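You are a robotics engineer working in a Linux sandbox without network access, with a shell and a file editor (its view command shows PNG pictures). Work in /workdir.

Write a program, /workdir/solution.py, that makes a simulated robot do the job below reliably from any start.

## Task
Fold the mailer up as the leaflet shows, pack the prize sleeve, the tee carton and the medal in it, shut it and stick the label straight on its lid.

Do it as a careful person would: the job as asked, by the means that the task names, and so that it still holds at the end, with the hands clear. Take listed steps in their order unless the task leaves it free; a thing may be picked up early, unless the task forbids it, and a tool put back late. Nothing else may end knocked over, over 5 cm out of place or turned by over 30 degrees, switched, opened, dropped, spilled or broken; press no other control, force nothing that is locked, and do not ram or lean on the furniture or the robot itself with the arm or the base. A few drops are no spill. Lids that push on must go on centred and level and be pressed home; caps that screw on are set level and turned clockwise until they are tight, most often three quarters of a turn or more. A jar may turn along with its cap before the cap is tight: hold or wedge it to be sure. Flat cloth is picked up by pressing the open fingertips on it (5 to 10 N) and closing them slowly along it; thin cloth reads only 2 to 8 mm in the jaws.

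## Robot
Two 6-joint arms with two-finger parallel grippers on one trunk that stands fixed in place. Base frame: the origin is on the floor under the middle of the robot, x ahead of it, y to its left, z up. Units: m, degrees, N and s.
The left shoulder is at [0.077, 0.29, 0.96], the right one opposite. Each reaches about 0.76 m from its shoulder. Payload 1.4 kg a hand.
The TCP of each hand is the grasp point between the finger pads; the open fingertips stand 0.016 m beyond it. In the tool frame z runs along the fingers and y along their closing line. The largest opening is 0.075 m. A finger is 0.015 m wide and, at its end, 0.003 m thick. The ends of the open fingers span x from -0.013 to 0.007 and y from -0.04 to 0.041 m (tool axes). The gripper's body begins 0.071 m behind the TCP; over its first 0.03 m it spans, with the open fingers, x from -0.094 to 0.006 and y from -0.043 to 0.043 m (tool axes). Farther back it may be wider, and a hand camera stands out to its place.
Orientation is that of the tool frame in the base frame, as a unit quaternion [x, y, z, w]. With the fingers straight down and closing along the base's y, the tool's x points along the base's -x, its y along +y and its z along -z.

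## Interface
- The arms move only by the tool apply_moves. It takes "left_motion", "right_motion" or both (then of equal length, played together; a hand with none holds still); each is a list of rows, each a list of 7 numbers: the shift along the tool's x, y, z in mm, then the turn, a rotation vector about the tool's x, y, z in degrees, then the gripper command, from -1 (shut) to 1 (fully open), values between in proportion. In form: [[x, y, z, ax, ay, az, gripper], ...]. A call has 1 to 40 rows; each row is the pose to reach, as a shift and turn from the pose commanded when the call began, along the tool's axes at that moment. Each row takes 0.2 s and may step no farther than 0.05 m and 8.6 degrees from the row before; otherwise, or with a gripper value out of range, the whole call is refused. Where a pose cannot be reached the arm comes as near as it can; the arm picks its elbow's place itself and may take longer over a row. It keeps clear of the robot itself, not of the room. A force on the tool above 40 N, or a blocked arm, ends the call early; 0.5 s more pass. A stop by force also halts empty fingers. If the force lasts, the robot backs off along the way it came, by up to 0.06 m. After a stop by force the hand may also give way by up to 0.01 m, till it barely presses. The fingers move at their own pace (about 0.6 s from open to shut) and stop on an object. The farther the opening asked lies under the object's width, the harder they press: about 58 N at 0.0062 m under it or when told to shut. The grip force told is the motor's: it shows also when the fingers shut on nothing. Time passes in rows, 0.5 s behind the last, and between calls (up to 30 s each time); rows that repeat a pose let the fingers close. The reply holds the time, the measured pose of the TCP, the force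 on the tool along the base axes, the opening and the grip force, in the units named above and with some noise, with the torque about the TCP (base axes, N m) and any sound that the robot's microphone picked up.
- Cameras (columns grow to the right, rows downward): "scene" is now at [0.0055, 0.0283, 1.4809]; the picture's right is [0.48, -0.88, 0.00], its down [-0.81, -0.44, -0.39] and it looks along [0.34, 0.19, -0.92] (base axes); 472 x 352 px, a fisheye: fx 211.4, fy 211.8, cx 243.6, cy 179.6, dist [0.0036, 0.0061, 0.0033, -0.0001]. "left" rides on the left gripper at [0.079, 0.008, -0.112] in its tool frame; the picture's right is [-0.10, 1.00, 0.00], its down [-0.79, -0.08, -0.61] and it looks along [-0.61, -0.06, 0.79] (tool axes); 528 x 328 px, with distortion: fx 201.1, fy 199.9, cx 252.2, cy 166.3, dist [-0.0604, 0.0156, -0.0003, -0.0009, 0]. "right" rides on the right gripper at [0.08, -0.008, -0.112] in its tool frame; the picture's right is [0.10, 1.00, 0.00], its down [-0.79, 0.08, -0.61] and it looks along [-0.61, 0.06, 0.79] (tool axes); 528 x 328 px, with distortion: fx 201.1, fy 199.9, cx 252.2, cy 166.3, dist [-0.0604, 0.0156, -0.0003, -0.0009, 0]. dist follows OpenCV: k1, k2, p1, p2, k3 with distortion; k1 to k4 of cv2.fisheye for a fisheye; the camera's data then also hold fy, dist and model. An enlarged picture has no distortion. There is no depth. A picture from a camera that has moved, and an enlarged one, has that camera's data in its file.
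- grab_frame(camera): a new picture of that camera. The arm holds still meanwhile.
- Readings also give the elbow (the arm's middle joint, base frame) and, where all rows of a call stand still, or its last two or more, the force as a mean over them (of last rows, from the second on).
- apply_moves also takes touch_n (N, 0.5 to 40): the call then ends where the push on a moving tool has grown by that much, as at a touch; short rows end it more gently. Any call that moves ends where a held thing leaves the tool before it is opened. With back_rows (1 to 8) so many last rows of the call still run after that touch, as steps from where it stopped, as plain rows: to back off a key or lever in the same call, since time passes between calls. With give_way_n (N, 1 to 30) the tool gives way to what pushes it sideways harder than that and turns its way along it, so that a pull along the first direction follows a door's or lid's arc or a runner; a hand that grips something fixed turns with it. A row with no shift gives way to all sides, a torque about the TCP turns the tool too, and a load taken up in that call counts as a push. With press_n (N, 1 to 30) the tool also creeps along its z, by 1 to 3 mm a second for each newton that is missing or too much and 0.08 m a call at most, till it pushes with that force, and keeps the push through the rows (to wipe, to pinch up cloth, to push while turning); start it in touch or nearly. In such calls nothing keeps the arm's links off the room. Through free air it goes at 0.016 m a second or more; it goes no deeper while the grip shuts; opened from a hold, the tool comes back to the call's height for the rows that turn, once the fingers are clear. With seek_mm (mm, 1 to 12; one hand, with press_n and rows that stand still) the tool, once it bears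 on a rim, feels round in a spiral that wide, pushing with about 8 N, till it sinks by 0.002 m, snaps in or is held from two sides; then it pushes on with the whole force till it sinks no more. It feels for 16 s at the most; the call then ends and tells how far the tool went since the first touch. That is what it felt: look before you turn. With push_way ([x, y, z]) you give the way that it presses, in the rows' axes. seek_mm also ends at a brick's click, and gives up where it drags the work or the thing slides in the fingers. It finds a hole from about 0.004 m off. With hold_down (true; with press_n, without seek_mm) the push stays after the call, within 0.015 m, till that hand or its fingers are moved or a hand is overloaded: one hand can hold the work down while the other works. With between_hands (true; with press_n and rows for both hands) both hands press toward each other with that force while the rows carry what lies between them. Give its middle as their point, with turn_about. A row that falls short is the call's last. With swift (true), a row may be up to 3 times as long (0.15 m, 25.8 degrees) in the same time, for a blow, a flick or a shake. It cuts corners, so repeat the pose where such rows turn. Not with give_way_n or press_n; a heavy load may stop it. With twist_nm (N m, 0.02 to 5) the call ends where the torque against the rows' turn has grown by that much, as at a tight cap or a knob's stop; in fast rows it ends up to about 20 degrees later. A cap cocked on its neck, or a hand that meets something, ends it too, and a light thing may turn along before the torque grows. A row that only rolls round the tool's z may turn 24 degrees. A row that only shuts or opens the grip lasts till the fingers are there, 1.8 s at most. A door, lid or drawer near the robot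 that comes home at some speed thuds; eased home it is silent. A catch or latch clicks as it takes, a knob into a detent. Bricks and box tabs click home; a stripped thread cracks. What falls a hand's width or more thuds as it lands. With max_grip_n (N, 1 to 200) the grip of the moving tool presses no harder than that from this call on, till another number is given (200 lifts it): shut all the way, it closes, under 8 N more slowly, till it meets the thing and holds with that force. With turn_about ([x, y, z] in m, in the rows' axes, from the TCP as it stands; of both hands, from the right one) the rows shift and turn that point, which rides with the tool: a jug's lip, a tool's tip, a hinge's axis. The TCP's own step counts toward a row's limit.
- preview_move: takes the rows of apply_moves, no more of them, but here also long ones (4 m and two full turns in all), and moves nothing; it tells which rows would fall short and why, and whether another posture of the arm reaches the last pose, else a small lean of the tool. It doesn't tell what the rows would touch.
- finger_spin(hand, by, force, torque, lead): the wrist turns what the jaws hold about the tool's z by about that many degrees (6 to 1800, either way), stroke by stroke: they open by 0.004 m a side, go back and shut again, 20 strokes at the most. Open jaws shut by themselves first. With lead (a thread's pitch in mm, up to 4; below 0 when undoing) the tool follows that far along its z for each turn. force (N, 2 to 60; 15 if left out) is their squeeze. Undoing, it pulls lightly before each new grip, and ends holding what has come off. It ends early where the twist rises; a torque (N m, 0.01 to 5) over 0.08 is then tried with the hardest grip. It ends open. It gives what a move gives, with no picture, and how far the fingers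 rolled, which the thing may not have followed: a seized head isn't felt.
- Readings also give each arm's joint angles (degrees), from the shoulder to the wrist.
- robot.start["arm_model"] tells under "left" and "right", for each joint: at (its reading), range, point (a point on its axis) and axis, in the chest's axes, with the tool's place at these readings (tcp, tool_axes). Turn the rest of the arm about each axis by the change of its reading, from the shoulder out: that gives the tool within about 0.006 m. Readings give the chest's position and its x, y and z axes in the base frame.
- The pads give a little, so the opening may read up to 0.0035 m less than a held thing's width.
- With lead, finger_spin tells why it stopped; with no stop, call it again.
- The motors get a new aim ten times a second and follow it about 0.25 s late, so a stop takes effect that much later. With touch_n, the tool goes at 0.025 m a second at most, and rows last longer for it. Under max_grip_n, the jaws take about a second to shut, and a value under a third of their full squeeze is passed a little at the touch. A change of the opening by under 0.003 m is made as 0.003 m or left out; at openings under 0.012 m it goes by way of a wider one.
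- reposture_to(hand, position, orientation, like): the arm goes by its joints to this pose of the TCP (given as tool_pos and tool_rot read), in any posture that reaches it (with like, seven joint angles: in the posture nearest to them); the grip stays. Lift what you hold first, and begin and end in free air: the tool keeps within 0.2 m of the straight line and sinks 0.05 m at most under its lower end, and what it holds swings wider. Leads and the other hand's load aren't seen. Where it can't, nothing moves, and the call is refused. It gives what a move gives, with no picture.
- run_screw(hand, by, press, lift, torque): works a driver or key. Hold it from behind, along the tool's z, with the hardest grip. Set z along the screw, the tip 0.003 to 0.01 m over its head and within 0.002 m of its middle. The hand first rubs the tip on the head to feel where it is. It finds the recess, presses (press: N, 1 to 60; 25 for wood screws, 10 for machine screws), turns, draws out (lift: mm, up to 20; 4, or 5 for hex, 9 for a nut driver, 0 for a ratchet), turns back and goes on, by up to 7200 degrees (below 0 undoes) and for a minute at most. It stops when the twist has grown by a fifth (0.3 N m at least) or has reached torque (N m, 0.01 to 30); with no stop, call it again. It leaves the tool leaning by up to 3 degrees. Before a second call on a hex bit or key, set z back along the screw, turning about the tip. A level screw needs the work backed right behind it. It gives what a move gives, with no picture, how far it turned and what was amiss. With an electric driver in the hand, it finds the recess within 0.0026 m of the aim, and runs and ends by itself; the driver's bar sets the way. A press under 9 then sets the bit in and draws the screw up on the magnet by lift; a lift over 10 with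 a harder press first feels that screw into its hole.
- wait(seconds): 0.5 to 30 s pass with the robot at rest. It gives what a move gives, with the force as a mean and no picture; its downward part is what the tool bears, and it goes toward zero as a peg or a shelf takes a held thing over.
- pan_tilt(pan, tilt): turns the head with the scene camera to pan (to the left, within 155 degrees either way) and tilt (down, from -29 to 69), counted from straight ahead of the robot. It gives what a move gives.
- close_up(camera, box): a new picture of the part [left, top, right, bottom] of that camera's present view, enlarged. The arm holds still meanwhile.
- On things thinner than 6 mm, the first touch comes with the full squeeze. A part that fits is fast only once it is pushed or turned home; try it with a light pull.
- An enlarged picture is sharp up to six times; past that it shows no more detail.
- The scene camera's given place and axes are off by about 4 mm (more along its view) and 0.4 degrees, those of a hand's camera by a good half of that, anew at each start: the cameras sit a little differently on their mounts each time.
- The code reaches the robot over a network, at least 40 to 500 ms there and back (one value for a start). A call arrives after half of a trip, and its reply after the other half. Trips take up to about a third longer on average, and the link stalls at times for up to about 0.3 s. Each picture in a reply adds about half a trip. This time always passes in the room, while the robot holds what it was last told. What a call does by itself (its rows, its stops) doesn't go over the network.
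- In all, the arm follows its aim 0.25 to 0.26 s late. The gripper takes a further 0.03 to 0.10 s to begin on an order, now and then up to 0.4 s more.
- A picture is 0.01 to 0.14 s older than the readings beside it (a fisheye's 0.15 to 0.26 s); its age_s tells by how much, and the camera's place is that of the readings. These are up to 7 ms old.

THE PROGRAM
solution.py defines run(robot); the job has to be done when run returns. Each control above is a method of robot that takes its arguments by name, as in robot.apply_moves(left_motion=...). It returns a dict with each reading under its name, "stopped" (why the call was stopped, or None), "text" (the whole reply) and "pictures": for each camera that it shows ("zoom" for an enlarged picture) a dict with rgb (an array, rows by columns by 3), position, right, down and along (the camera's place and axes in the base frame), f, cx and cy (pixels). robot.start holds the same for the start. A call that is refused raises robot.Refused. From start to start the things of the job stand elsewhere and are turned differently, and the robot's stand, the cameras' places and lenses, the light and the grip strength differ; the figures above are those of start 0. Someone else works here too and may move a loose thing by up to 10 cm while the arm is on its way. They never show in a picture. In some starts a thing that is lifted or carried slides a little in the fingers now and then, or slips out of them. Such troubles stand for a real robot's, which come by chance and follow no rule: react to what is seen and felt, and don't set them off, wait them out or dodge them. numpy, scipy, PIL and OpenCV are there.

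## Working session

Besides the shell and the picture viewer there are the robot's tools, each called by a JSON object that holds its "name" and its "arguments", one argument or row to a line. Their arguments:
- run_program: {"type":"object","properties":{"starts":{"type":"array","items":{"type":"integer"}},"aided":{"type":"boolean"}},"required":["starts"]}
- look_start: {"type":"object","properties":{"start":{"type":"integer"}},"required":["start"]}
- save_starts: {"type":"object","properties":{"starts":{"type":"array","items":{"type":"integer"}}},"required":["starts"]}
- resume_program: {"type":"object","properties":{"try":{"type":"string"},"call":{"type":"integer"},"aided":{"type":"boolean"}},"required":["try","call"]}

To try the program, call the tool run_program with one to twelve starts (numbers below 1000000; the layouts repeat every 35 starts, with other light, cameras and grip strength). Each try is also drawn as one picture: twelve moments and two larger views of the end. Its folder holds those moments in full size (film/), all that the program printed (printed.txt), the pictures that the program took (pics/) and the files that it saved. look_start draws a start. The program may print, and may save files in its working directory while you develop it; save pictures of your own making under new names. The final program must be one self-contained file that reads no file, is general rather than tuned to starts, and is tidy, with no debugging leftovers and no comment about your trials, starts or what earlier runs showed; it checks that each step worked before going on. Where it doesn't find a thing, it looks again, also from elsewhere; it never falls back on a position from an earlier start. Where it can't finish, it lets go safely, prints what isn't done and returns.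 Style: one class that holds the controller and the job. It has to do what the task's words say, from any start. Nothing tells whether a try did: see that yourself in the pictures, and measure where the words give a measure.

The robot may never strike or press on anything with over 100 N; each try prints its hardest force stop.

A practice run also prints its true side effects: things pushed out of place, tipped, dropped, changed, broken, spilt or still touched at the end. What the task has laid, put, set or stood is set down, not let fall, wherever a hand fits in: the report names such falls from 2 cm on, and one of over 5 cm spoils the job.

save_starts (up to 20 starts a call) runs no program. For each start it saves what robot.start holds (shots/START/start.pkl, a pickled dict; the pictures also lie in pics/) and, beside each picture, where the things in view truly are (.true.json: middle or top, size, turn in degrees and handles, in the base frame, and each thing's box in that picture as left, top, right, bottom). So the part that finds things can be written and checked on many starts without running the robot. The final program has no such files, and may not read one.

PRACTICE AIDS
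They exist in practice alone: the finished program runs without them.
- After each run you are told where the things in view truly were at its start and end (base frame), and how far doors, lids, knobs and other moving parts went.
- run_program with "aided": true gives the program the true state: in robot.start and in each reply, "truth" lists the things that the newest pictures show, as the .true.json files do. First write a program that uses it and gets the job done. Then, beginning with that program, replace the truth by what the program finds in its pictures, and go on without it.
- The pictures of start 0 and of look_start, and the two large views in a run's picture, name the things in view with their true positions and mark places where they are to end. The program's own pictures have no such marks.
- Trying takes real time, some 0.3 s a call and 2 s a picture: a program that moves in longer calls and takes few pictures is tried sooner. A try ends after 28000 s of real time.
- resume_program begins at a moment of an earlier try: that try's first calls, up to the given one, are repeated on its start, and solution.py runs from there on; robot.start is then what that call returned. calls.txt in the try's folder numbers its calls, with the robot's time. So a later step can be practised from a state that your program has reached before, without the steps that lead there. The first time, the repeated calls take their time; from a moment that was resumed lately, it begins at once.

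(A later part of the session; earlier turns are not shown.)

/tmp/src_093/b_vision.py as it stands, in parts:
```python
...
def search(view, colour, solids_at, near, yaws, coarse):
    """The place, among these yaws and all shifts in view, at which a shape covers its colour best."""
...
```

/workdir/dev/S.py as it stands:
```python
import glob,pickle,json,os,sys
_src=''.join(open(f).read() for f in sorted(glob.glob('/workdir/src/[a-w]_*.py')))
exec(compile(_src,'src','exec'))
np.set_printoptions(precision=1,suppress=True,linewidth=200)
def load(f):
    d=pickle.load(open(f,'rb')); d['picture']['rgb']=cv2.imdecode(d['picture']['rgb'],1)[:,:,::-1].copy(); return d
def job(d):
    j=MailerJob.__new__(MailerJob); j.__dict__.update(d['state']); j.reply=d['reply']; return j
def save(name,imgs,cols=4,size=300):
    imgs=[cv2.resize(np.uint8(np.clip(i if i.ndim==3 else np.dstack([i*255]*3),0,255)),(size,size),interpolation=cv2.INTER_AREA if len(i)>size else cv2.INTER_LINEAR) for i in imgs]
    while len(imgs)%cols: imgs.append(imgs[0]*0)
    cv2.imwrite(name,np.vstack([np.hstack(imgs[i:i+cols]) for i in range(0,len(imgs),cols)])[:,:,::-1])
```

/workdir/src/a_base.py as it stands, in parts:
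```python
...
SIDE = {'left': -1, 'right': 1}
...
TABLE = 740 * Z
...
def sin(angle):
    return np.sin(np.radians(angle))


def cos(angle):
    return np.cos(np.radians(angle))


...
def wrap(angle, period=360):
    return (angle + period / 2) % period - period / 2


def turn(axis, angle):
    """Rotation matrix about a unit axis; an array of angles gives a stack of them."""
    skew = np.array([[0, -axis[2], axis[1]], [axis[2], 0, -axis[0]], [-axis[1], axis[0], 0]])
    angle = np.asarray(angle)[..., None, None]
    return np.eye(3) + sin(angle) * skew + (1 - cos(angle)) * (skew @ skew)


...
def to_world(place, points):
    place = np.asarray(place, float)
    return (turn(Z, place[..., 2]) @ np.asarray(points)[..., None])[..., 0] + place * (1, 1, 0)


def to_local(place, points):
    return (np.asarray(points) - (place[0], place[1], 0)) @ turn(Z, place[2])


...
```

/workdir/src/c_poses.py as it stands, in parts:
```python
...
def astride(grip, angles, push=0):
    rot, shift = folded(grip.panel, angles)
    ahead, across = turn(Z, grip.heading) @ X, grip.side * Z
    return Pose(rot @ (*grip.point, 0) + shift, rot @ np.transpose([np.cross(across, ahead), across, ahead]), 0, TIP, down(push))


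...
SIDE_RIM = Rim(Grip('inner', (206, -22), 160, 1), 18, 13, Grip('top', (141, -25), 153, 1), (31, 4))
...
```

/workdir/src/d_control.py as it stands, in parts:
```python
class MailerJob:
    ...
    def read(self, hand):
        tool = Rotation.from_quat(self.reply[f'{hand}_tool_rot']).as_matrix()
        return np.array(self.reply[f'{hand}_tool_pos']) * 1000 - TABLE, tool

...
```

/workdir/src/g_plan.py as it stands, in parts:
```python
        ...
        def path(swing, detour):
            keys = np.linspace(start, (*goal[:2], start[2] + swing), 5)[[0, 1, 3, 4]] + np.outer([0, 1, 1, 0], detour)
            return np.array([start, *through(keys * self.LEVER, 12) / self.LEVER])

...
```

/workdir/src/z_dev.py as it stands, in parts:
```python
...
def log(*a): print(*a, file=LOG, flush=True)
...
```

```bash
cd /workdir && cat > /tmp/a9.py <<'E'
import sys; sys.path.insert(0,'/workdir/dev')
from S import *
for r in sorted(glob.glob('/workdir/runs/09[78]_*')):
  for idx,n in ((10,'prize sleeve'),(11,'tee carton'),(12,'medal')):
   out=[];b0=None
   for f in sorted(glob.glob(f'{r}/p_*.pkl')):
    d=pickle.load(open(f,'rb')); T=d['truth']; st=d['state']
    if st.get('index',0)==idx and 'mailer' in T and n in T and 'centre' in T[n]:
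        b=np.r_[np.array(T['mailer']['centre'][:2])*1000,T['mailer']['yaw']]
        v=np.r_[to_local(b,np.array(T[n]['centre'])*1000-TABLE),wrap(T[n]['yaw']-b[2],90)].round()
        if abs(v[0])<70 and abs(v[1])<40:
            if b0 is None: b0=b; out.append(f"B{st['folds']['back']:.0f} L{st['folds']['lid']:.0f} F{st['folds']['front']:.0f} hover {v} tilt {T[n]['tilt']}")
            else: out.append(f"end {v} box {to_local(b0,b*(1,1,0))[:2].round()} {b[2]-b0[2]}")
   if out: print(r[-7:],n[:3],*out)
E
python3 /tmp/a9.py | sort -k2,2 -s | cut -c1-160; grep -n "def where" -A6 src/d_control.py; grep "pack>" runs/098_start92/moves.txt | head -12 | cut -c1-150
```

```text
start73 med B91 L-3 F89 hover [ 25. -23.  92.   0.] tilt 1 end [25.  5. 30.  0.] box [0. 0.] 0.0
start80 med B90 L-2 F89 hover [ 22. -26.  87.   0.] tilt 0 end [23.  3. 30.  0.] box [0. 0.] 0.0
start89 med B90 L-2 F89 hover [ 24. -27.  86.   0.] tilt 0 end [24.  2. 30.  1.] box [0. 0.] 0.0
start95 med B90 L-2 F89 hover [ 24. -23.  91.   0.] tilt 1 end [22.  6. 30.  0.] box [1. 1.] 0.0
start70 med B90 L-2 F89 hover [ 22. -26.  88.   0.] tilt 0 end [26.  1. 30.  1.] box [0. 1.] 0.0
start71 med B90 L-2 F89 hover [ 26. -25.  90.   0.] tilt 1 end [23.  5. 30.  0.] box [0. 1.] 0.0
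start90 med B91 L-4 F89 hover [ 26. -29.  85.   0.] tilt 1 end [25.  1. 30.  0.] box [0. 0.] 0.0
start91 med B90 L-3 F89 hover [ 25. -20.  89.   0.] tilt 0 end [27.  8. 30.  0.] box [0. 2.] 0.0
start92 med B90 L-3 F89 hover [ 27. -21.  93.   0.] tilt 1 end [27.  7. 30. -1.] box [0. 1.] 1.0
start98 med B90 L-2 F89 hover [ 27. -25.  86.   0.] tilt 3 end [25.  5. 30.  1.] box [0. 0.] 0.0
start73 pri B91 L-2 F89 hover [-31. -22.  99.   0.] tilt 1 end [-31.   2.  24.   1.] box [-1.  7.] -1.0
start80 pri B90 L-1 F89 hover [-34. -20.  95.  -1.] tilt 2 end [-34.   3.  24.   1.] box [-0. 10.] -2.0
start89 pri B90 L-2 F89 hover [-32. -20.  92.   0.] tilt 0 end [-30.   2.  24.   2.] box [-2.  9.] -3.0
start95 pri B90 L-2 F89 hover [-34. -23.  97.   0.] tilt 0 end [-33.   2.  24.   1.] box [-0.  9.] -1.0
start70 pri B90 L-2 F89 hover [-32. -19. 101.  -1.] tilt 1 end [-32.   2.  24.   2.] box [-1.  8.] -3.0
start71 pri B91 L-2 F89 hover [-32. -23. 101.   0.] tilt 1 end [-34.  -1.  24.   2.] box [-1. 11.] -1.0
start90 pri B91 L-3 F89 hover [-32. -20. 100.  -1.] tilt 1 end [-31.   2.  24.   1.] box [-1.  6.] -2.0
start91 pri B90 L-2 F89 hover [-32. -22. 106.   0.] tilt 2 end [-33.   1.  24.   1.] box [-1.  6.] -1.0
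start92 pri B90 L-2 F89 hover [-35. -18. 105.   0.] tilt 2 end [-35.  -2.  24.   3.] box [-3. 11.] -3.0
start98 pri B90 L-2 F89 hover [-33. -22. 103.  -1.] tilt 2 end [-34.   0.  24.   2.] box [-2.  7.] -3.0
start73 tee B91 L-3 F89 hover [ 24. -19.  89.  -1.] tilt 1 end [28.  9. 12. -1.] box [-5.  2.] -1.0
start80 tee B90 L-1 F89 hover [ 21. -24.  90.   0.] tilt 1 end [19.  2. 12. -1.] box [-1.  3.] 0.0
start89 tee B90 L-2 F89 hover [ 27. -29.  88.   0.] tilt 0 end [26.  3. 12.  0.] box [0. 0.] 0.0
start95 tee B90 L-2 F89 hover [ 24. -22.  86.   0.] tilt 0 end [25.  2. 12. -1.] box [0. 3.] 1.0
start70 tee B90 L-2 F89 hover [ 25. -26.  86.   0.] tilt 0 end [26.  4. 12.  0.] box [-1.  1.] 0.0
start71 tee B91 L-2 F89 hover [ 25. -29.  95.   0.] tilt 0 end [21. -1. 12. -1.] box [1. 4.] 1.0
start90 tee B91 L-3 F89 hover [ 22. -19.  92.   0.] tilt 1 end [25.  4. 12. -1.] box [-2.  4.] 0.0
start91 tee B90 L-2 F89 hover [ 22. -29.  85.   0.] tilt 1 end [26. -2. 12. -1.] box [-4.  2.] 0.0
start92 tee B90 L-2 F89 hover [ 21. -22.  90.   0.] tilt 1 end [24.  4. 12.  0.] box [-3.  5.] 0.0
start98 tee B90 L-1 F89 hover [ 26. -28.  92.   0.] tilt 1 end [22.  2. 12. -1.] box [-0.  1.] 1.0
45:    def where(self, hand, tip=TIP, place=None):
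46-        """Where a point of the tool is, in the frame that the hand's poses are given in."""
47-        tcp, tool = self.actual(hand)
48-        point = tcp + tool @ np.multiply(tip, (1, SIDE[hand], 1))
49-        return to_local(self.box if place is None else place, point) * (SIDE[hand], 1, 1)
50-
51-    def lag(self, hand):
341 pack>pick>travel l tip [511.5  51.  103.9] lag [-1.9  3.5  6.8] w 67.2 F [-0. -0. -0.]
342 pack>pick>travel>move l tip [505.3  50.8  92.4] lag [-1.3 -2.4 -4.6] w 67.2 F [-1. -1.  1.]
344 pack>pick>move l tip [514.5  75.5  22. ] lag [-1.5 -3.5 -4.9] w 67.2 F [1. 0. 1.]
345 pack>pick>clamp>move l tip [514.1  74.9  20.5] lag [-2.1 -3.9 -6.5] w 42.6 F [-0.  0.  0.]
346 pack>pick>move l tip [512.6  72.3  39.1] lag [ -4.3  -5.5 -12.7] w 42.6 F [-0. -0. -2.]
347 pack>travel l tip [217.4 -23.   64.3] lag [1.6 2.3 2.2] w 42.6 F [-1.  0. -1.]
348 pack>move l tip [ 33.4 -24.3 103.4] lag [0.2 3.2 0.3] w 42.6 F [-1.  2. -2.]
350 pack>set_down>move l tip [33.9 10.6 34.2] lag [2.1 3.8 0.5] w 42.6 F [ 1. -0. -0.]
351 pack>set_down>move l tip [38.9  5.9 25. ] lag [-2.7  8.3 -4.7] w 42.6 F [ 0. -0. -0.]
352 pack>set_down>release>draw_off l tip [ 32.3   4.6 125.5] lag [3.5 2.4 2.7] w 49.6 F [-0.  1. -2.]
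353 pack>set_down>release>park>travel l tip [ 453.5 -159.3  225.3] lag [ 1.3 -1.   5.3] w 74.6 F [-1.  1. -1.]
358 pack>stage>take>approach>travel l tip [ 82.3 -40.1 117. ] lag [2.5 2.2 2.1] w 27.5 F [-1.  1. -0.]
```

```bash
cd /workdir && awk '$1>=466 && $1<=478' runs/098_start92/moves.txt | sed 's/close>shut_lid>//' | cut -c1-130; W=130 dev/lg 098_start92 466 515; BARE=1 python3 dev/show.py runs/098_start92/p_{0479,0495}.pkl; sed -n 1,135p src/d_control.py
```

```text
466 approach>travel r tip [ 85.5 -35.1 140.7] lag [-1.2 -2.8 -2.7] w 55.7 F [ 1. -0.  0.]
468 move r tip [ 12.9 -28.  106.6] lag [-3.9 -0.1 -1.9] w 55.7 F [ 0. -1.  0.]
469 move r tip [ 19.  -28.   58.4] lag [-6.6 -5.8 -7.6] w 32.0 F [-0. -1.  6.]
470 move r tip [ 19.1 -41.9  69. ] lag [ 2.8 -0.3 -0.9] w 64.3 F [1. 1. 3.]
471 move r tip [ 17.2 -42.5  71.5] lag [ 2.3  1.5 -0.5] w 64.0 F [-0.  0.  0.]
472 move r tip [ 18.  -42.8  68.1] lag [1.9 0.8 6.5] w 64.0 F [-2. -2.  7.]
473 move r tip [ 17.7 -45.8  66. ] lag [ 4.1 -5.1  3.1] w 64.0 F [ 0. -2. 13.]
474 wait r tip [ 17.7 -45.8  65.6] lag [ 4.1 -5.1  2.7] w 64.0 F [-1. -1. 12.]
475 release>draw_off r tip [ 26.2 -52.4 147.3] lag [-2.5 -0.7 -1.3] w 64.0 F [-1.  1. -2.]
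476 release>park>travel r tip [ 468.6 -146.8  217.2] lag [-1.6  0.5 -2.8] w 74.9 F [ 0. -0. -0.]
478 close>watch_lid>travel l tip [117.7 -38.1  44.3] lag [-3.  -2.4 -0.7] w 74.9 F [-0.  0.  0.]
477 watch [420.1 11.5 -88.7] m0.94 err [-2.9 0.5 0.3] F=91 B=92 L=64 T=89 Lo=89 Ro=89 Lt=81(95) Rt=84 Li=95 Ri=96 Lfe=88 Rfe=89 Lb
481 watch [420. 11.5 -88.7] m0.93 err [-3. 0.5 0.3] F=91 B=92 L=54 T=89 Lo=89 Ro=89 Lt=81(95) Rt=84 Li=95 Ri=95 Lfe=88 Rfe=88 Lbe=
481 FAILED shutting the lid : the lid stands ajar
481 == STEP 16 shutting the lid
493 watch [441.2 18.5 -81.8] m0.95 err [-2.8 0.5 0.2] F=91 B=92 L=66 T=89 Lo=88 Ro=90 Lt=81(95) Rt=84 Li=95 Ri=95 Lfe=88 Rfe=88 Lb
497 watch [441.4 19.1 -81.8] m0.94 err [-2.6 1.1 0.2] F=91 B=92 L=53 T=89 Lo=88 Ro=89 Lt=81(95) Rt=84 Li=95 Ri=95 Lfe=88 Rfe=88 Lb
497 FAILED shutting the lid : the lid stands ajar
497 == STEP 16 shutting the lid
509 watch [458. 25.2 -77.7] m0.91 err [-2. 0.2 0.3] F=91 B=91 L=73 T=90 Lo=87 Ro=90 Lt=80(95) Rt=84 Li=95 Ri=95 Lfe=88 Rfe=88 Lbe=
513 watch [457.8 25.9 -77.7] m0.88 err [-2.2 0.9 0.3] F=91 B=92 L=56 T=89 Lo=88 Ro=89 Lt=80(95) Rt=83 Li=95 Ri=95 Lfe=88 Rfe=88 Lb
513 FAILED shutting the lid : the lid stands ajar
513 END real 1726 cpu 59
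class MailerJob:
    """The arms' controller and the job. A step that goes wrong raises RuntimeError and is tried again."""

    FRICTION = np.array([0.15, 0.25, 0.3, 0.22, 0.22, 0.2])  # degrees by which each joint trails its command
    AMPLE = 9.0  # ease beyond this is of no further use
    LEVER = np.array([1, 1, 2.5])  # mm that a unit of a place's x, y and yaw counts for

    def __init__(self, robot):
        self.robot, self.reply = robot, robot.start
        self.errors = {hand: ERROR_MEAN.copy() for hand in HANDS}
        self.sent = {hand: self.read(hand) for hand in HANDS}
        self.joints = {hand: inverse(hand, *self.sent[hand]) for hand in HANDS}
        self.aim = {hand: (*self.actual(hand), self.width(hand), np.array(TIP), np.zeros(3)) for hand in HANDS}
        self.heading = {hand: np.zeros(6) for hand in HANDS}
        self.scene, self.scene_error = None, np.zeros(6)
        self.box, self.things, self.stations, self.packed = None, {}, {}, []
        self.folds = {crease(panel, hand): 0.0 for panel in list(PANELS)[1:] for hand in HANDS}
        self.edge, self.leaflet = None, None
        self.clicked, self.flaws = False, set()

    # ------------------------------------------------------------ readings

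    def call(self, control, **arguments):
        reply = getattr(self.robot, control)(**arguments)
        if 'left_tool_pos' in reply:
            self.reply = reply
        self.clicked |= bool(re.search('heard:.*click', reply['text']))
        return reply

    def read(self, hand):
        tool = Rotation.from_quat(self.reply[f'{hand}_tool_rot']).as_matrix()
        return np.array(self.reply[f'{hand}_tool_pos']) * 1000 - TABLE, tool

    def width(self, hand):
        return self.reply[f'{hand}_width'] * 1000

    def error(self, hand, q, count=ARM_ERRORS):
        return error_basis(hand, q)[:, :count] @ self.errors[hand][:count]

    def actual(self, hand):
        tcp, tool = self.read(hand)
        error = self.error(hand, inverse(hand, tcp, tool))
        return tcp + error[:3], matrix_of(error[3:]) @ tool

    def where(self, hand, tip=TIP, place=None):
        """Where a point of the tool is, in the frame that the hand's poses are given in."""
        tcp, tool = self.actual(hand)
        point = tcp + tool @ np.multiply(tip, (1, SIDE[hand], 1))
        return to_local(self.box if place is None else place, point) * (SIDE[hand], 1, 1)

    def lag(self, hand):
        """How much higher the hand's pushing point is than it was told to be."""
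        (tcp, tool), (goal, turned, _, tip, _) = self.actual(hand), self.aim[hand]
        return (tcp - goal + (tool - turned) @ tip)[2]

    def spheres(self, hand, q=None, load=()):
        """Balls that make up the hand, its load and its arm."""
        tcp, tool, pivots, _ = forward(hand, inverse(hand, *self.actual(hand)) if q is None else q)
        centres, radii = hand_spheres(self.width(hand))
        arm = through(pivots[1:5], 50)
        girth = np.where(np.minimum(norm(arm - pivots[2]), norm(arm - pivots[4]) + 60) < 110, 65, 50)
        return np.vstack([[*centres, *load] @ tool.T + tcp, arm]), np.r_[radii, [0] * len(load), girth]

    def robot_spheres(self):
        centres, radii = (np.concatenate(part) for part in zip(*map(self.spheres, HANDS)))
        return centres, radii + np.minimum(0.15 * radii + 4, 8)

    # ------------------------------------------------------------ motion

    def joints_for(self, hand, tcp, tool, tip, force):
        """Joint command that truly puts the tool at a pose and has its soft joints push with a force."""
        q = nearest_joints(hand, tcp, tool, tip)
        for _ in range(2):
            error = self.error(hand, q)
            q = nearest_joints(hand, tcp - error[:3], matrix_of(-error[3:]) @ tool, tip)
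        tcp, tool, pivots, axes = forward(hand, q)
        q += np.cross(axes, tcp + tool @ tip - pivots) @ force / STIFFNESS
        return nearest_joints(hand, *forward(hand, q)[:2], tip)

    def rows_for(self, aims, step, swing):
        """Joint commands and openings that take each hand straight through its aims, all hands in step."""
        rows = {hand: [] for hand in aims}
        for goals in zip(*aims.values()):
            legs = {hand: (self.aim[hand], goal) for hand, goal in zip(aims, goals)}
            count = max(max(norm(b[0] - a[0]) / step, norm(vector_of(a[1].T @ b[1])) / swing, norm(b[4] - a[4]) / 6)
                        for a, b in legs.values())
            for hand, (a, b) in legs.items():
                for share in np.linspace(0, 1, int(count) + 2)[1:]:
                    tcp, _, width, tip, force = (p + (q - p) * share for p, q in zip(a, b))
                    tool = a[1] @ matrix_of(vector_of(a[1].T @ b[1]) * share)
                    rows[hand].append((self.joints_for(hand, tcp, tool, tip, force), width))
                self.aim[hand] = b
        return rows

    def motion(self, hand, rows):
        """Tool poses to send for these rows, with a lead for the joints' friction."""
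        poses = []
        for q, width in rows:
            self.heading[hand] = np.clip(self.heading[hand] + (q - self.joints[hand]) * 5, -1, 1)
            self.joints[hand] = q
            poses.append((*forward(hand, q + self.FRICTION * self.heading[hand])[:2], width))
        return poses

    def batch(self, queue):
        """As many of the queued poses as fit in a call, in steps that the robot takes: each row's index and poses."""
        rows, last = [], self.sent
        for index, poses in enumerate(zip(*queue.values())):
            legs = {hand: (*last[hand][:2], tcp - last[hand][0], vector_of(last[hand][1].T @ tool), width)
                    for hand, (tcp, tool, width) in zip(queue, poses)}
            count = 1 + int(max(max(norm(leg[2]) / 49, norm(leg[3]) / 8.5) for leg in legs.values()))
            if len(rows) + count > 40:
                break
            for share in np.linspace(0, 1, count + 1)[1:]:
                last = {hand: (tcp + shift * share, tool @ matrix_of(swing * share), width)
                        for hand, (tcp, tool, shift, swing, width) in legs.items()}
                rows.append((index, last))
        return rows

    def relative(self, hand, tcp, tool, width):
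        origin, axes = self.sent[hand]
        return np.r_[(tcp - origin) @ axes, vector_of(axes.T @ tool), np.clip(width / 37.5 - 1, -1, 1)].tolist()

    def send(self, moves, hold=0, **options):
        """Play each hand's rows in as many calls as they need, and go on after harmless stops."""
        queue, cuts = {hand: self.motion(hand, part + part[-1:] * hold) for hand, part in moves.items()}, 0
        while any(queue.values()):
            rows = self.batch(queue)
            motions = {f'{hand}_motion': [self.relative(hand, *poses[hand]) for _, poses in rows] for hand in queue}
            reply = self.call('apply_moves', **motions, **options)
            text, stop = reply['text'], reply['stopped']
            cut = re.search(r'(?:stopped in|as the arm can:) row (\d+)', text)
            index, poses = rows[min(int(cut[1]), len(rows)) - 1 if cut else -1]
            short = 1000 * max(map(float, re.findall(r'short by ([\d.]+) m', text)), default=0)
            self.sent.update({hand: pose[:2] for hand, pose in poses.items()})
            for hand in HANDS:
```

View /tmp/a.png

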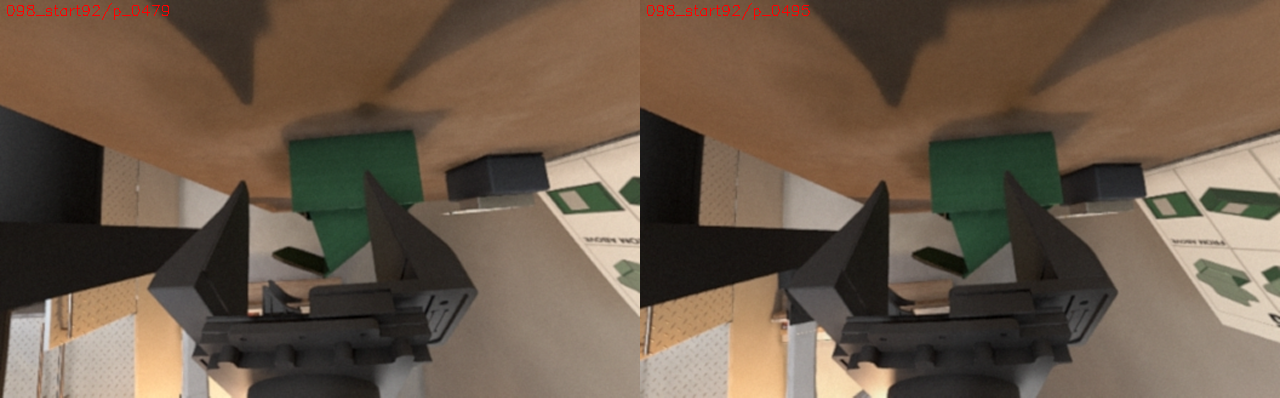

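```bash
cd /workdir && cat > /tmp/a9.py <<'E'
import sys; sys.path.insert(0,'/workdir/dev')
from S import *
import re
for r in sorted(glob.glob('/workdir/runs/09[0-8]_*')):
   b0=None
   for f in sorted(glob.glob(f'{r}/p_*.pkl')):
    d=pickle.load(open(f,'rb')); T=d['truth']; st=d['state']
    if st.get('index',0)==16 and 'mailer' in T:
        b=np.r_[np.array(T['mailer']['centre'][:2])*1000,T['mailer']['yaw']]
        if b0 is None: b0=b; s=T.get('prize sleeve'); s=s and to_local(b,np.array(s['centre'])*1000)[1].round()
        else:
            sh=to_local(b0,to_world(b,(18,0,0)))[:2]-(18,0)
            L=[re.findall(r'r tip \[ *(\S+) +(\S+) +([-\d.]+)',l)[0] for l in open(r+'/moves.txt') if 'shut_lid>move' in l and int(l.split()[0])<int(f[-8:-4])]
            print(r[-11:],'sleeve',s,'slid',sh.round(),b[2]-b0[2],' '.join(f'{float(y)+32:.0f}/{float(z):.0f}' for x,y,z in L[-9:])); break
E
python3 /tmp/a9.py | cut -c1-200
```

```text
097_start73 sleeve 2.0 slid [ 1. -6.] -2.0 82/184 12/70 13/67 6/77 6/79 2/66 -4/60
097_start80 sleeve 3.0 slid [0. 2.] 0.0 84/193 8/83 11/74 -2/85 -3/88 1/78 -9/85 -10/71 -15/59
097_start89 sleeve 4.0 slid [ 3. -2.] 0.0 86/188 14/83 14/71 4/81 3/85 6/73 -1/60
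097_start95 sleeve 2.0 slid [-4.  5.] 0.0 84/194 27/121 14/76 -10/74 -6/80 -11/67 -14/59
098_start70 sleeve 4.0 slid [ 2. -9.] -4.0 92/196 10/84 11/73 -1/82 -2/86 3/77 -6/86 -8/70 -12/60
098_start71 sleeve 0.0 slid [0. 1.] -1.0 84/196 30/123 12/74 -7/76 -7/80 -10/68 -14/58
098_start90 sleeve 2.0 slid [ 2. -6.] -3.0 12/73 2/82 1/85 6/77 -4/86 6/78 -5/87 -5/72 -9/60
098_start91 sleeve -1.0 slid [ -1. -16.] -8.0 -2/88 5/81 -6/92 -3/79 -8/94 -4/79 -9/93 -5/78 -10/64
098_start92 sleeve -2.0 slid [  0. -14.] -6.0 -4/88 6/80 -6/87 3/78 -7/89 4/80 -7/93 -9/71 -11/65
098_start98 sleeve -0.0 slid [-0. -1.] 0.0 79/192 34/126 13/72 -1/78 -2/79 -4/68 -8/60
```

```bash
cd /workdir && sed -n 135,236p src/d_control.py; grep -n "shift>" runs/098_start103/moves.txt | head -8 | cut -c1-170; grep -E "measure|SHIFT|!" runs/098_start103/log.txt | head -14 | cut -c1-220
```

```text
            for hand in HANDS:
                unloaded = norm(self.read(hand)[0] - self.sent[hand][0]) < short + 5
                if stop or (f'{hand} hand out of reach' in text and (unloaded or short > 20)):
                    self.sent[hand] = self.read(hand)
            cuts += bool(cut or stop)
            struck = stop and 'left the tool' not in text and not any(f'({hand} hand)' in text for hand in set(HANDS) - set(moves))
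            if struck or cuts > 7 or (short > 20 and 'would meet' in text):
                raise RuntimeError(f'a move was cut short ({stop or "out of reach"})')
            queue = {hand: part[index + (not stop):] for hand, part in queue.items()}
            for hand in set(HANDS) - set(queue) if stop else ():  # a stop drops the command of the resting hand too
                queue[hand] = self.motion(hand, [(self.joints[hand], self.aim[hand][2])]) * len(queue[OTHER[hand]])

    def move(self, hand, *poses, place=None, step=30, swing=8, **options):
        """Take a hand through poses in straight lines."""
        place = self.box if place is None else place
        self.send(self.rows_for({hand: [placed(hand, pose, place) for pose in poses]}, step, swing), **options)

    def route(self, hand, goal, load):
        """A way through joint space to the goal that keeps hand and load off everything on the table."""
        start, others = inverse(hand, *self.aim[hand][:2]), self.spheres(OTHER[hand])
        other_arm = arm_points(OTHER[hand], *self.sent[OTHER[hand]])
        card = cKDTree(outline_points(mailer_solids(self.box, self.folds))) if self.box is not None else None

        def cost(keys):
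            path = through([start, *keys, goal], 4)
            tcp, tool = (np.array(part) for part in zip(*(forward(hand, q)[:2] for q in path)))
            centres, radii = (np.concatenate(part) for part in zip(*(self.spheres(hand, q, load) for q in path)))
            gaps = [centres[:, 2], self.room(centres, self.things), (norm(centres[:, None] - others[0]) - 1.35 * others[1]).min(1)]
            gaps += [card.query(centres)[0] - 4] if card else []
            crowding = np.maximum(18 + radii - np.min(gaps, 0), 0) ** 2
            margins = [reach_margin(hand, tcp, tool), arms_apart(arm_points(hand, tcp, tool), other_arm) / 3 - 8]
            return len(path) + crowding.sum() / 10 - np.minimum(margins, 0).sum() * 10

        options = [[]]
        if cost([]) > np.max(abs(goal - start)) / 4 + 8:
            ends, random = [forward(hand, q)[:2] for q in (start, goal)], np.random.default_rng(0)
            for _ in range(40):
                detour = random.uniform((-90, -40, 0), (30, 160, 140)) * (1, -SIDE[hand], 1)
                options.append([inverse(hand, tcp + detour * random.uniform(0.1, 1, 3), tool) for tcp, tool in ends])
        return through([start, *min(options, key=cost), goal], 12)

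    def adrift(self, hand):
        """In free air: whether the robot's idea of the command has parted from ours, which is then set right."""
        parted = norm(self.read(hand)[0] - self.sent[hand][0]) > 8
        if parted:
            self.sent[hand], self.aim[hand] = self.read(hand), (*self.actual(hand), *self.aim[hand][2:])
        return parted

    def travel(self, hand, pose, place=None, load=()):
        """Take a hand to a pose through free air; load holds points of what it carries, in tool axes."""
        aim = placed(hand, pose, self.box if place is None else place)
        self.adrift(hand)
        if norm(aim[0] - self.aim[hand][0]) + norm(vector_of(aim[1].T @ self.aim[hand][1])) + abs(aim[2] - self.aim[hand][2]) < 1:
            return
        path = self.route(hand, inverse(hand, *aim[:2]), load)
        self.send(self.rows_for({hand: [(*forward(hand, q)[:2], *aim[2:]) for q in path]}, 48, 8.3), hold=1,
                  max_grip_n=GENTLE if len(load) else FIRM)
        if self.adrift(hand):
            self.move(hand, pose, place=place, hold=1)

    def park(self, *hands):
        for hand in hands:
            self.travel(hand, PARKED, ROBOT)

    def wait(self, seconds):
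        self.call('wait', seconds=seconds)

    # ------------------------------------------------------------ pictures

    def camera(self, source, picture):
        """A picture with its camera's place corrected."""
        if source == 'scene':
            pivot, error = picture['position'] * 1000 - TABLE, self.scene_error
        else:
            pivot, error = self.read(source)[0], self.error(source, inverse(source, *self.read(source)), None)
        rot = matrix_of(error[3:])
        position = pivot + error[:3] + rot @ (picture['position'] * 1000 - TABLE - pivot)
        axes = {axis: rot @ picture[axis] for axis in ('right', 'down', 'along')}
        return dict(picture, position=(position + TABLE) / 1000, **axes)

    def view(self, source, points, margin, pitch=1.0):
        """A new top view around these points, from the scene camera (enlarged) or a hand's camera."""
        picture = self.scene if source == 'scene' else self.call('grab_frame', camera=source)['pictures'][source]
        camera = self.camera(source, picture)
        flat = shadow(camera['position'] * 1000 - TABLE, points)
        flat = np.clip(flat, np.min(points, 0)[:2] - 150, np.max(points, 0)[:2] + 150)
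        low, high = flat.min(0) - margin, flat.max(0) + margin
        if source == 'scene':
            pixels = project(camera, [(x, y, 0) for x in np.linspace(low[0], high[0], 3) for y in (low[1], high[1])])
            box = np.clip([pixels.min(0), pixels.max(0) + 1], 0, picture['rgb'].shape[1::-1]).astype(int)
            camera = self.camera(source, self.call('close_up', camera=source, box=box.ravel().tolist())['pictures']['zoom'])
        view = top_view(camera, (low + high) / 2, np.max(high - low) / 2, pitch, self.robot_spheres())
        return self.on_table(view) if source == 'scene' else view

    def on_table(self, view):
        """A scene view less the leaflet and the floor."""
        if self.leaflet:
            steps = np.arange(len(view.seen)) * view.pitch
            grid = np.stack(np.meshgrid(view.corner[0] + steps, view.corner[1] + steps), -1)
            view.seen[(sample(*self.leaflet, grid) < 4) | (grid[..., 0] < self.edge - 4)] = 0
        return view

25:61 fold_front>hold_down>stage>clear_way>shift>pick>travel r tip [383.   57.1  60.9] lag [-1.4  0.   0.4] w 75.0 F [-0. -1.  1.]
26:64 fold_front>hold_down>stage>clear_way>shift>pick>move r tip [339.4  62.6  12.3] lag [-1.1 -0.2  4.5] w 75.0 F [0. 1. 2.]
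29:71 fold_front>hold_down>stage>clear_way>shift>pick>travel r tip [382.1  57.9  58.3] lag [-0.5  0.6 -2.3] w 75.0 F [-0.  0.  0.]
30:74 fold_front>hold_down>stage>clear_way>shift>pick>move r tip [338.3  62.2  12.1] lag [-0.9  0.9  4.3] w 75.0 F [-0. -1. -1.]
33:81 fold_front>hold_down>stage>clear_way>shift>pick>travel r tip [381.9  56.4  60.4] lag [-1.8  1.3 -0.1] w 75.0 F [-0.  0.  0.]
34:84 fold_front>hold_down>stage>clear_way>shift>pick>move r tip [337.9  62.   13.8] lag [-1.3  1.3  5.9] w 75.0 F [-0.  0. -1.]
37:91 fold_front>hold_down>stage>clear_way>shift>pick>travel r tip [382.4  56.8  59.9] lag [-1.5  0.6 -0.6] w 75.0 F [-0. -1. -0.]
38:94 fold_front>hold_down>stage>clear_way>shift>pick>move r tip [339.   61.5  13.3] lag [-1.8  0.3  5.4] w 75.0 F [0. 0. 0.]
[11 13s] measure sleeve scene [ 586.2  218.2 -148.1] err [-3.8  0.2 -0.1]
[13 13s] measure tee carton scene [ 333.3  377.1 -109. ] err [-2.7 -2.9 -0. ]
[15 13s] measure medal scene [ 329.3 -275.6 -116.3] err [-0.7  1.4  0.7]
[17 13s] measure label scene [ 412.3 -255.3  -67.2] err [-0.7  0.7 -0.2]
[58 103s] SHIFT medal [ 329.3 -275.6 -116.3]
[59 103s] measure medal scene [ 329.3 -275.6 -116.2] err [-0.7  1.4  0.8]
[62 110s] measure medal right None 
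[64 115s]   ! fold_front>hold_down>stage>clear_way>shift>pick>move stopped in row 7 (right hand): the force on the tool changed by as much as was asked; the commanded pose now lies on the row's line, as far along as the 
[68 120s] SHIFT medal [ 329.3 -275.6 -116.2]
[69 120s] measure medal scene [ 329.3 -275.6 -116.2] err [-0.7  1.4  0.8]
[72 128s] measure medal right None 
[74 132s]   ! fold_front>hold_down>stage>clear_way>shift>pick>move stopped in row 7 (right hand): the force on the tool changed by as much as was asked; the commanded pose now lies on the row's line, as far along as the 
[78 138s] SHIFT medal [ 329.3 -275.6 -116.2]
[79 138s] measure medal scene [ 329.3 -275.6 -116.3] err [-0.7  1.4  0.7]
```

```bash
cd /workdir && awk '$1>=378 && $1<=412' runs/098_start87/moves.txt | sed 's/fold_side>//; s/l tip.* r tip/r tip/' | cut -c1-140; W=190 dev/lg 098_start87 360 440 | grep -v grip
```

```text
379 roll_side>move r tip [97.9 -1.6 57. ] lag [ 2.4 -0.8  2.1] w 31.1 F [ 0. -0. -0.]
380 roll_side>move r tip [67.  -9.4 42.2] lag [-5.   4.4 -1.3] w 36.3 F [ 0. -0.  1.]
381 roll_side>move r tip [64.7 -6.  17.5] lag [-1.8  4.9  4.6] w 32.9 F [-1.  0.  2.]
382 roll_side>move r tip [71.9 -4.8 17. ] lag [-2.6  8.5  3.1] w 19.2 F [1. 1. 0.]
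383 latch_side>clamp>move r tip [75.3 -4.5 16.5] lag [-2.4  4.3  2.6] w 11.5 F [-3.  0. -0.]
384 let_go>release>draw_off r tip [ 75.2 -16.7  99.9] lag [2.4 0.1 5. ] w 31.8 F [-0.  0. -1.]
385 let_go>release>park>travel r tip [ 351.7 -164.7  221.5] lag [ 2.5 -2.7  1.5] w 75.1 F [ 1. -0. -0.]
386 let_go>release>draw_off l tip [ 62.7 -52.3 108.4] lag [ 0.3 -0.4 -3.3] w 22.2 F [ 0.  1. -1.]
387 let_go>release>park>travel l tip [ 549.9 -170.3  217.2] lag [ 1.4 -0.8 -2.8] w 75.1 F [ 0.  0. -1.]
390 take>approach>travel l tip [ 60.5 -52.4 108.4] lag [-1.2  0.7  0.2] w 40.3 F [-1. -0. -1.]
392 take>move l tip [ 43.3 -50.9  37.8] lag [-0.6  2.3  0.4] w 40.3 F [-1.  1.  0.]
393 take>clamp>move l tip [ 42.5 -50.6  37.8] lag [-0.3  1.5  0.4] w 2.6 F [-0.  1. -0.]
394 carry l tip [ 39.8 -48.5  37.7] lag [-0.9  1.3  0.4] w 2.6 F [-1.  0. -0.]
395 move l tip [ 45.4 -50.4  35.5] lag [-0.2  4.2 -1.7] w 2.6 F [ 0. -0. 15.]
398 roll_side>approach>travel r tip [185.2  -0.9  82.7] lag [ 3.1 -0.6  2.7] w 11.1 F [ 1. -1. -0.]
400 roll_side>move r tip [97.3 -0.8 58.9] lag [ 3.2 -0.2  3.8] w 31.1 F [ 0. -1. -0.]
401 roll_side>move r tip [ 70.5 -11.   41.1] lag [-6.5  1.  -2.3] w 35.2 F [-0.  0.  0.]
402 roll_side>move r tip [64.8 -6.2 14.8] lag [-2.1  4.7  1.9] w 32.2 F [-0. -1.  2.]
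403 roll_side>move r tip [73.2 -3.1 15.9] lag [-1.   7.2  2.1] w 16.3 F [-1.  2.  1.]
404 latch_side>clamp>move r tip [76.2 -2.9 16.1] lag [-0.7  3.4  2.2] w 8.9 F [-1.  0.  2.]
405 latch_side>move r tip [78.  -3.8 15.3] lag [-1.6  5.1 -0.2] w 12.6 F [ 0. -4.  6.]
406 latch_side>move r tip [75.4 -1.8 17.8] lag [0.2 4.2 3.8] w 15.2 F [0. 1. 1.]
407 latch_side>clamp>move r tip [76.4 -1.5 17.6] lag [0.5 3.2 3.6] w 8.5 F [1. 2. 0.]
408 latch_side>move r tip [78.3 -2.2 16.7] lag [0.  5.4 0.7] w 13.7 F [-1. -3.  6.]
409 latch_side>move r tip [74.5 -0.6 17.9] lag [1.3 5.1 3.9] w 15.2 F [ 1.  2. -1.]
410 latch_side>clamp>move r tip [76.5 -0.8 17.2] lag [1.2 3.1 3.2] w 8.9 F [0. 1. 0.]
411 latch_side>move r tip [78.8 -1.6 16.3] lag [ 0.6  5.5 -0.1] w 15.2 F [-0. -2.  4.]
412 latch_side>move r tip [73.8  0.5 18.7] lag [2.4 5.8 4.6] w 14.4 F [1. 1. 1.]
364 watch [ 393.4 -101.1 -90.8] m0.94 err [ 1.4 -1.1 -0.8] F=88 B=90 Lo=87 Lt=85(80) Li=95 Ri=8 Lfe=87 Rfe=86 Lbe=80 Rbe=79
376 watch [ 393.9 -101.6 -90.3] m0.80 err [ 0.9 -1.6 -0.3] F=88 B=88 Lo=87(90) Ro=20(24) Lt=85(80) Rt=48 Li=95 Ri=9 Lfe=87 Rfe=86 Lbe=80 Rbe=80
388 watch [387. -97.8 -90.3] m0.90 err [ 2. -0.8 -0.3] F=89 B=89 Lo=87 Ro=45(51) Lt=84 Rt=94(23) Li=95 Ri=8(78) Lfe=85 Rfe=86 Lbe=80 Rbe=82(85)
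388 FAILED folding the right side wall : the right hand holds 11.5 mm instead of 9 mm
388 == STEP 9 folding the right side wall
396 watch [ 390.2 -100.9 -89.9] m0.89 err [ 1.2 -2.9 0.1] tilt 1 F=88 B=88 Lo=87(90) Ro=46(51) Lt=84 Rt=93 Li=95 Ri=10(78) Lfe=85 Rfe=88(85) Lbe=80 Rbe=84
397 watch [ 390.4 -100.7 -89.9] m0.89 err [ 1.4 -2.7 0.1] tilt 1 F=88 B=88 Lo=87(90) Ro=46(51) Lt=84 Rt=91 Li=95 Ri=11(78) Lfe=85 Rfe=92(85) Lbe=80 Rbe=84
420 watch [389.1 -97.6 -88.8] m0.90 err [ 2.1 -0.6 0.2] F=88 B=89 Lo=87 Ro=48(52) Lt=84 Rt=93(36) Li=95 Ri=20(79) Lfe=84 Rfe=92(85) Lbe=80 Rbe=85
420 FAILED folding the right side wall : the right outer and right inner fold did not stay
420 == STEP 9 folding the right side wall
428 watch [ 390.4 -103.1 -90.1] m0.88 err [ 0.4 -2.1 -0.1] tilt 1 F=88 B=89 Lo=87(90) Ro=49(52) Lt=84 Rt=92(36) Li=95 Ri=21(79) Lfe=84 Rfe=94(85) Lbe=80 Rbe=89
429 watch [ 390.9 -102.9 -90.1] m0.88 err [ 0.9 -1.9 -0.1] tilt 1 F=88 B=89 Lo=87(90) Ro=49 Lt=84 Rt=91(36) Li=95 Ri=23(79) Lfe=84 Rfe=95(85) Lbe=80 Rbe=89
434 ! side>roll_side>move stopped in row 5 (right hand): the held thing left the tool; the commanded pose is now the measured one
```

```bash
cd /workdir && awk '$1>=340 && $1<=378' runs/098_start87/moves.txt | sed 's/fold_side>//; s/l tip.* r tip/r tip/' | cut -c1-140 | tail -14; echo; for s in 098_start92 098_start70; do grep "crease_side" runs/$s/moves.txt | tail -11 | head -9 | sed 's/fold_side>//; s/l tip.* r tip/r tip/' | cut -c1-140 | tail -7; echo; done; cat > /tmp/a9.py <<'E'
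import sys; sys.path.insert(0,'/workdir/dev')
from S import *
for n in (364,376,377,388):
  try: d=pickle.load(open(f'/workdir/runs/098_start87/p_{n:04d}.pkl','rb'))
  except: continue
  print(n,{k[7:]:v.get('now') for k,v in d['truth'].items() if 'now' in v})
E
python3 /tmp/a9.py; grep -A1 -B1 "crease_side>release>park" runs/098_start92/moves.txt | cut -c1-60; W=190 dev/lg 098_start87 322 365 | grep -v grip
```

```text
361 crease_side>lift>pinch>move r tip [161.8 -28.1  15.3] lag [-0.1 -1.   1. ] w 55.9 F [-1. -3. 20.]
362 crease_side>lift>pinch>move r tip [169.6 -31.9  74. ] lag [-3.7  1.  -4.4] w 74.7 F [ 0. -0. -0.]
363 crease_side>lift>pinch>park>travel r tip [ 352.9 -162.2  221.7] lag [ 2.1 -2.2  1.7] w 74.7 F [-0.  0. -1.]
365 crease_side>lift>approach>travel r tip [208.3 -21.   62.6] lag [4.  0.2 1.8] w 40.0 F [ 0. -1.  0.]
367 crease_side>lift>move r tip [197.  -25.3  17.2] lag [-0.2  1.6 -2.1] w 40.0 F [-0.  0.  0.]
368 crease_side>lift>move r tip [134.4 -24.3  31.7] lag [ 0.7 -1.6  0.7] w 40.0 F [-1. -1. -1.]
369 crease_side>lift>clamp>move r tip [135.  -22.7  31.5] lag [ 2.2 -2.2  0.4] w 2.2 F [-1. -1. -0.]
370 crease_side>bend>move r tip [127.7 -22.9  44. ] lag [ 2.  -3.6  1.8] w 1.9 F [-0. -1.  3.]
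371 crease_side>bend>move r tip [140.4 -23.4   7.1] lag [ 1.5 -0.6  1.1] w 1.9 F [ 1. -3.  2.]
372 crease_side>bend>wait r tip [140.5 -23.5   7.1] lag [ 1.4 -0.7  1.2] w 1.9 F [ 1. -1.  2.]
373 crease_side>bend>move r tip [132.2 -23.3  38. ] lag [ 1.6 -1.7  4.1] w 1.9 F [-1.  0. -1.]
374 crease_side>release>draw_off r tip [127.3 -54.9 114.7] lag [4.1 0.7 4. ] w 30.0 F [ 0. -0. -2.]
375 crease_side>release>park>travel r tip [ 351.7 -160.6  221.7] lag [ 2.7 -0.6  1.7] w 74.7 F [-1.  1. -1.]
377 roll_side>approach>travel r tip [187.7  -2.8  68.2] lag [1.2 0.4 2.5] w 5.2 F [-0.  0.  1.]

312 crease_side>lift>move r tip [199.5 -26.3  21.4] lag [-1.2 -1.   2.1] w 40.0 F [-1. -1.  3.]
313 crease_side>lift>move r tip [134.8 -25.1  29.3] lag [ 0.1 -2.  -1.7] w 40.0 F [-1. -0.  0.]
314 crease_side>lift>clamp>move r tip [135.5 -24.2  27.5] lag [ 1.  -2.5 -3.4] w 2.2 F [-2. -3.  2.]
315 crease_side>bend>move r tip [124.9 -24.7  44.6] lag [ 0.3 -0.9  2.4] w 2.2 F [ 0. -1.  3.]
316 crease_side>bend>move r tip [137.7 -24.7  10.8] lag [0.1 2.1 4.9] w 2.6 F [-2. -2.  9.]
317 crease_side>bend>wait r tip [137.5 -24.8  10.8] lag [-0.   2.2  4.9] w 2.6 F [-1. -1.  7.]
318 crease_side>bend>move r tip [133.2 -24.6  33.6] lag [ 0.6 -2.4 -0.4] w 2.2 F [-1. -1.  0.]

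364 crease_side>lift>move r tip [198.6 -28.8  21. ] lag [-3.7 -0.4  1.8] w 39.5 F [-2. -3.  5.]
365 crease_side>lift>move r tip [134.4 -25.   30. ] lag [ 0.1 -1.5 -0.9] w 39.7 F [-0. -1.  1.]
366 crease_side>lift>clamp>move r tip [136.  -24.3  29.3] lag [ 0.9 -3.  -1.7] w 2.3 F [-1. -0.  0.]
367 crease_side>bend>move r tip [126.  -24.1  44.3] lag [ 0.9 -1.8  2.1] w 2.2 F [ 0. -3.  3.]
368 crease_side>bend>move r tip [136.4 -23.4   7.5] lag [1.1 3.5 1.5] w 2.2 F [-1. -0.  6.]
369 crease_side>bend>wait r tip [136.4 -23.5   7.5] lag [1.  3.4 1.5] w 2.2 F [-1. -1.  5.]
370 crease_side>bend>move r tip [132.6 -22.8  34.7] lag [ 2.2 -1.6  0.7] w 2.2 F [-0. -0.  1.]

364 {'front wall': 87.8, 'left wall top': 80.1, 'back wall': 90.6, 'left lid wing': 0.4, 'lid': -0.5, 'right front ear': 84.9, 'right back ear': 78.3, 'tuck flap': 0.1, 'right outer wall': 0.0, 'right lid wing': 0.2}
376 {'front wall': 87.8, 'left wall top': 80.1, 'left outer wall': 89.6, 'back wall': 88.4, 'left lid wing': 0.4, 'lid': -0.5, 'right front ear': 84.9, 'right back ear': 80.5, 'right outer wall': 24.0, 'tuck flap': 0.1}
388 {'right wall top': 22.6, 'right inner wall': 78.4, 'right lid wing': 0.2, 'right outer wall': 50.9, 'right front ear': 85.1, 'right back ear': 84.9, 'tuck flap': 0.1, 'front wall': 88.8, 'lid': -0.5}
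266 fold_side>crease_side>release>draw_off l tip [126.9 -58.
267 fold_side>crease_side>release>park>travel l tip [ 467.2 
268 fold_side>release>draw_off r tip [ 58.6 -51.  112.2] lag
--
319 fold_side>crease_side>release>draw_off l tip [ 43.  -55.
320 fold_side>crease_side>release>park>travel l tip [ 43.  -
322 fold_side>roll_side>approach>travel l tip [ 43.3 -55.5  
324 watch [ 394. -100.1 -89.9] m0.89 err [ 0. -1.1 -0.9] F=88 B=80 Lo=22 Lt=55 Li=13 Ri=6(0) Lfe=85 Rfe=85 Lbe=83 Rbe=80
330 watch [ 395. -100.5 -89.5] m0.92 err [ 1. -0.5 -0.5] F=88 B=90 Lo=23 Lt=55 Li=12 Ri=6(0) Lfe=87 Rfe=85 Lbe=84 Rbe=80
339 ! side>latch_side>move heard: click
344 watch [ 397.3 -104.1 -92. ] m0.91 err [ 1.3 -1.1 -1. ] F=91 B=91 Lo=87 Lt=85 Li=95 Ri=5(-0) Lfe=87 Rfe=80 Lbe=80 Rbe=78
344 == STEP 9 folding the right side wall
352 watch [ 393.8 -101.3 -90.7] m0.89 err [ 1.8 -2.3 -0.7] tilt 3 F=88(90) B=91 Lo=87(90) Lt=85(80) Li=95 Ri=5 Lfe=87 Rfe=82 Lbe=80 Rbe=79
364 watch [ 393.4 -101.1 -90.8] m0.94 err [ 1.4 -1.1 -0.8] F=88 B=90 Lo=87 Lt=85(80) Li=95 Ri=8 Lfe=87 Rfe=86 Lbe=80 Rbe=79
```

```bash
cd /workdir && cat > /tmp/a9.py <<'E'
import sys; sys.path.insert(0,'/workdir/dev')
from S import *
import re
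vec=lambda s:np.array(s.split(),float)
for r in sorted(glob.glob('/workdir/runs/09[78]_*')):
  L=open(r+'/moves.txt').read().split('\n'); log=open(r+'/log.txt').read()
  clicks=[int(x) for x in re.findall(r'\[(\d+) \d+s\].*heard: click',log)]
  for i,l in enumerate(L):
    if 'crease_side>bend>wait' in l:
      n=int(l.split()[0]); P=sorted(glob.glob(r+'/p_*.pkl')); d=pickle.load(open([p for p in P if int(p[-8:-4])<n][-1],'rb')); box=d['state']['box']; h='left' if d['state']['index']==8 else 'right'
      g=lambda l:[vec(x) for x in re.search(h[0]+r' tip \[(.*?)\] lag \[(.*?)\] w (\S+) F \[(.*?)\]',l).groups()]
      tip,lag,w,F=g(l); pose=astride(SIDE_RIM.grip,(4,104)); tl=tip-pose.at; cl=(lag@turn(Z,box[2]))*(SIDE[h],1,1)
      rot=np.degrees(np.cross(pose.rot[:,2],tl-cl)/16)
      t0=g(L[i-3])[0]; p0=astride(SIDE_RIM.grip,(31,4)); out=(t0-p0.at)@(cos(33),0,sin(33))
      T=d['truth']['mailer']; b=np.r_[np.array(T['centre'][:2])*1000,T['yaw']]; e=to_local(b,to_world(box,(135*SIDE[h],-25,0)))[0]*SIDE[h]-135
      d2=pickle.load(open([p for p in P if int(p[-8:-4])>n][0],'rb'))['truth']
      tr=[d2.get(f'mailer {h} {k}',{}).get('now') for k in('outer wall','wall top','inner wall')]
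      nl=sum('latch_side>clamp' in x for x in L[i:i+38])
      print(r[-7:],h[0],f'grip out {out:.1f} boxerr {e:.1f} tiplag',tl.round(1),'rot',rot.round(1),'w',w,'Fz',F[2],tr,nl,any(n<c<n+45 for c in clicks))
E
python3 /tmp/a9.py
```

```text
start70 l grip out 0.2 boxerr -7.7 tiplag [-1.8 -0.7  0.1] rot [0.6 0.4 0.4] w [2.2] Fz 7.0 [None, 58.8, 8.5] 1 True
start70 r grip out 1.8 boxerr 8.2 tiplag [-3.5  1.5  1.5] rot [0.6 0.7 0.6] w [2.2] Fz 5.0 [None, None, None] 1 True
start71 l grip out 1.5 boxerr 4.6 tiplag [-0.6  1.5  0.7] rot [0.4 0.6 0.5] w [2.2] Fz 4.0 [None, 57.7, 11.9] 1 True
start71 r grip out 2.7 boxerr -5.3 tiplag [-2.5  2.5  1.4] rot [0.3 0.4 0.3] w [2.2] Fz 1.0 [None, None, None] 1 True
start87 l grip out -2.7 boxerr 0.6 tiplag [-2.   0.8  0.4] rot [-0.4  0.5  0.1] w [2.2] Fz 8.0 [None, None, None] 1 False
start87 r grip out 2.1 boxerr 0.7 tiplag [0.6 1.5 1.1] rot [0.1 0.5 0.3] w [1.9] Fz 2.0 [24.0, None, None] 5 False
start90 l grip out 3.9 boxerr -2.7 tiplag [-1.7  4.3  3.2] rot [0.8 1.4 1. ] w [2.1] Fz 6.0 [21.1, 50.1, 10.6] 1 True
start90 r grip out 0.7 boxerr 3.8 tiplag [-2.7 -1.6  2.1] rot [-0.2  0.7  0.3] w [2.1] Fz 4.0 [None, None, None] 1 True
start91 l grip out 0.1 boxerr 1.1 tiplag [-1.5  1.   0.3] rot [-0.5  0.8  0.3] w [2.2] Fz 7.0 [24.2, 58.6, 6.8] 1 True
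start91 r grip out 2.3 boxerr -0.6 tiplag [-1.7  0.3  8.9] rot [-0.4  0.5  0.1] w [2.4] Fz 8.0 [None, None, None] 1 True
start92 l grip out -0.7 boxerr 1.1 tiplag [-2.2 -0.3 -0.9] rot [0.  0.5 0.3] w [2.2] Fz 9.0 [None, 57.7, 8.2] 1 True
start92 r grip out 0.4 boxerr -0.8 tiplag [-2.4  0.2  4.8] rot [-0.2  0.9  0.4] w [2.6] Fz 7.0 [26.8, None, None] 1 True
start98 l grip out 1.4 boxerr 0.9 tiplag [-2.4 -0.1  0.8] rot [-0.2  0.5  0.2] w [2.3] Fz 5.0 [23.2, 57.8, 8.4] 1 False
start98 r grip out 4.9 boxerr -0.5 tiplag [ 0.2 -2.5  4. ] rot [-0.5  0.8  0.3] w [2.3] Fz 8.0 [19.9, None, None] 1 True
```

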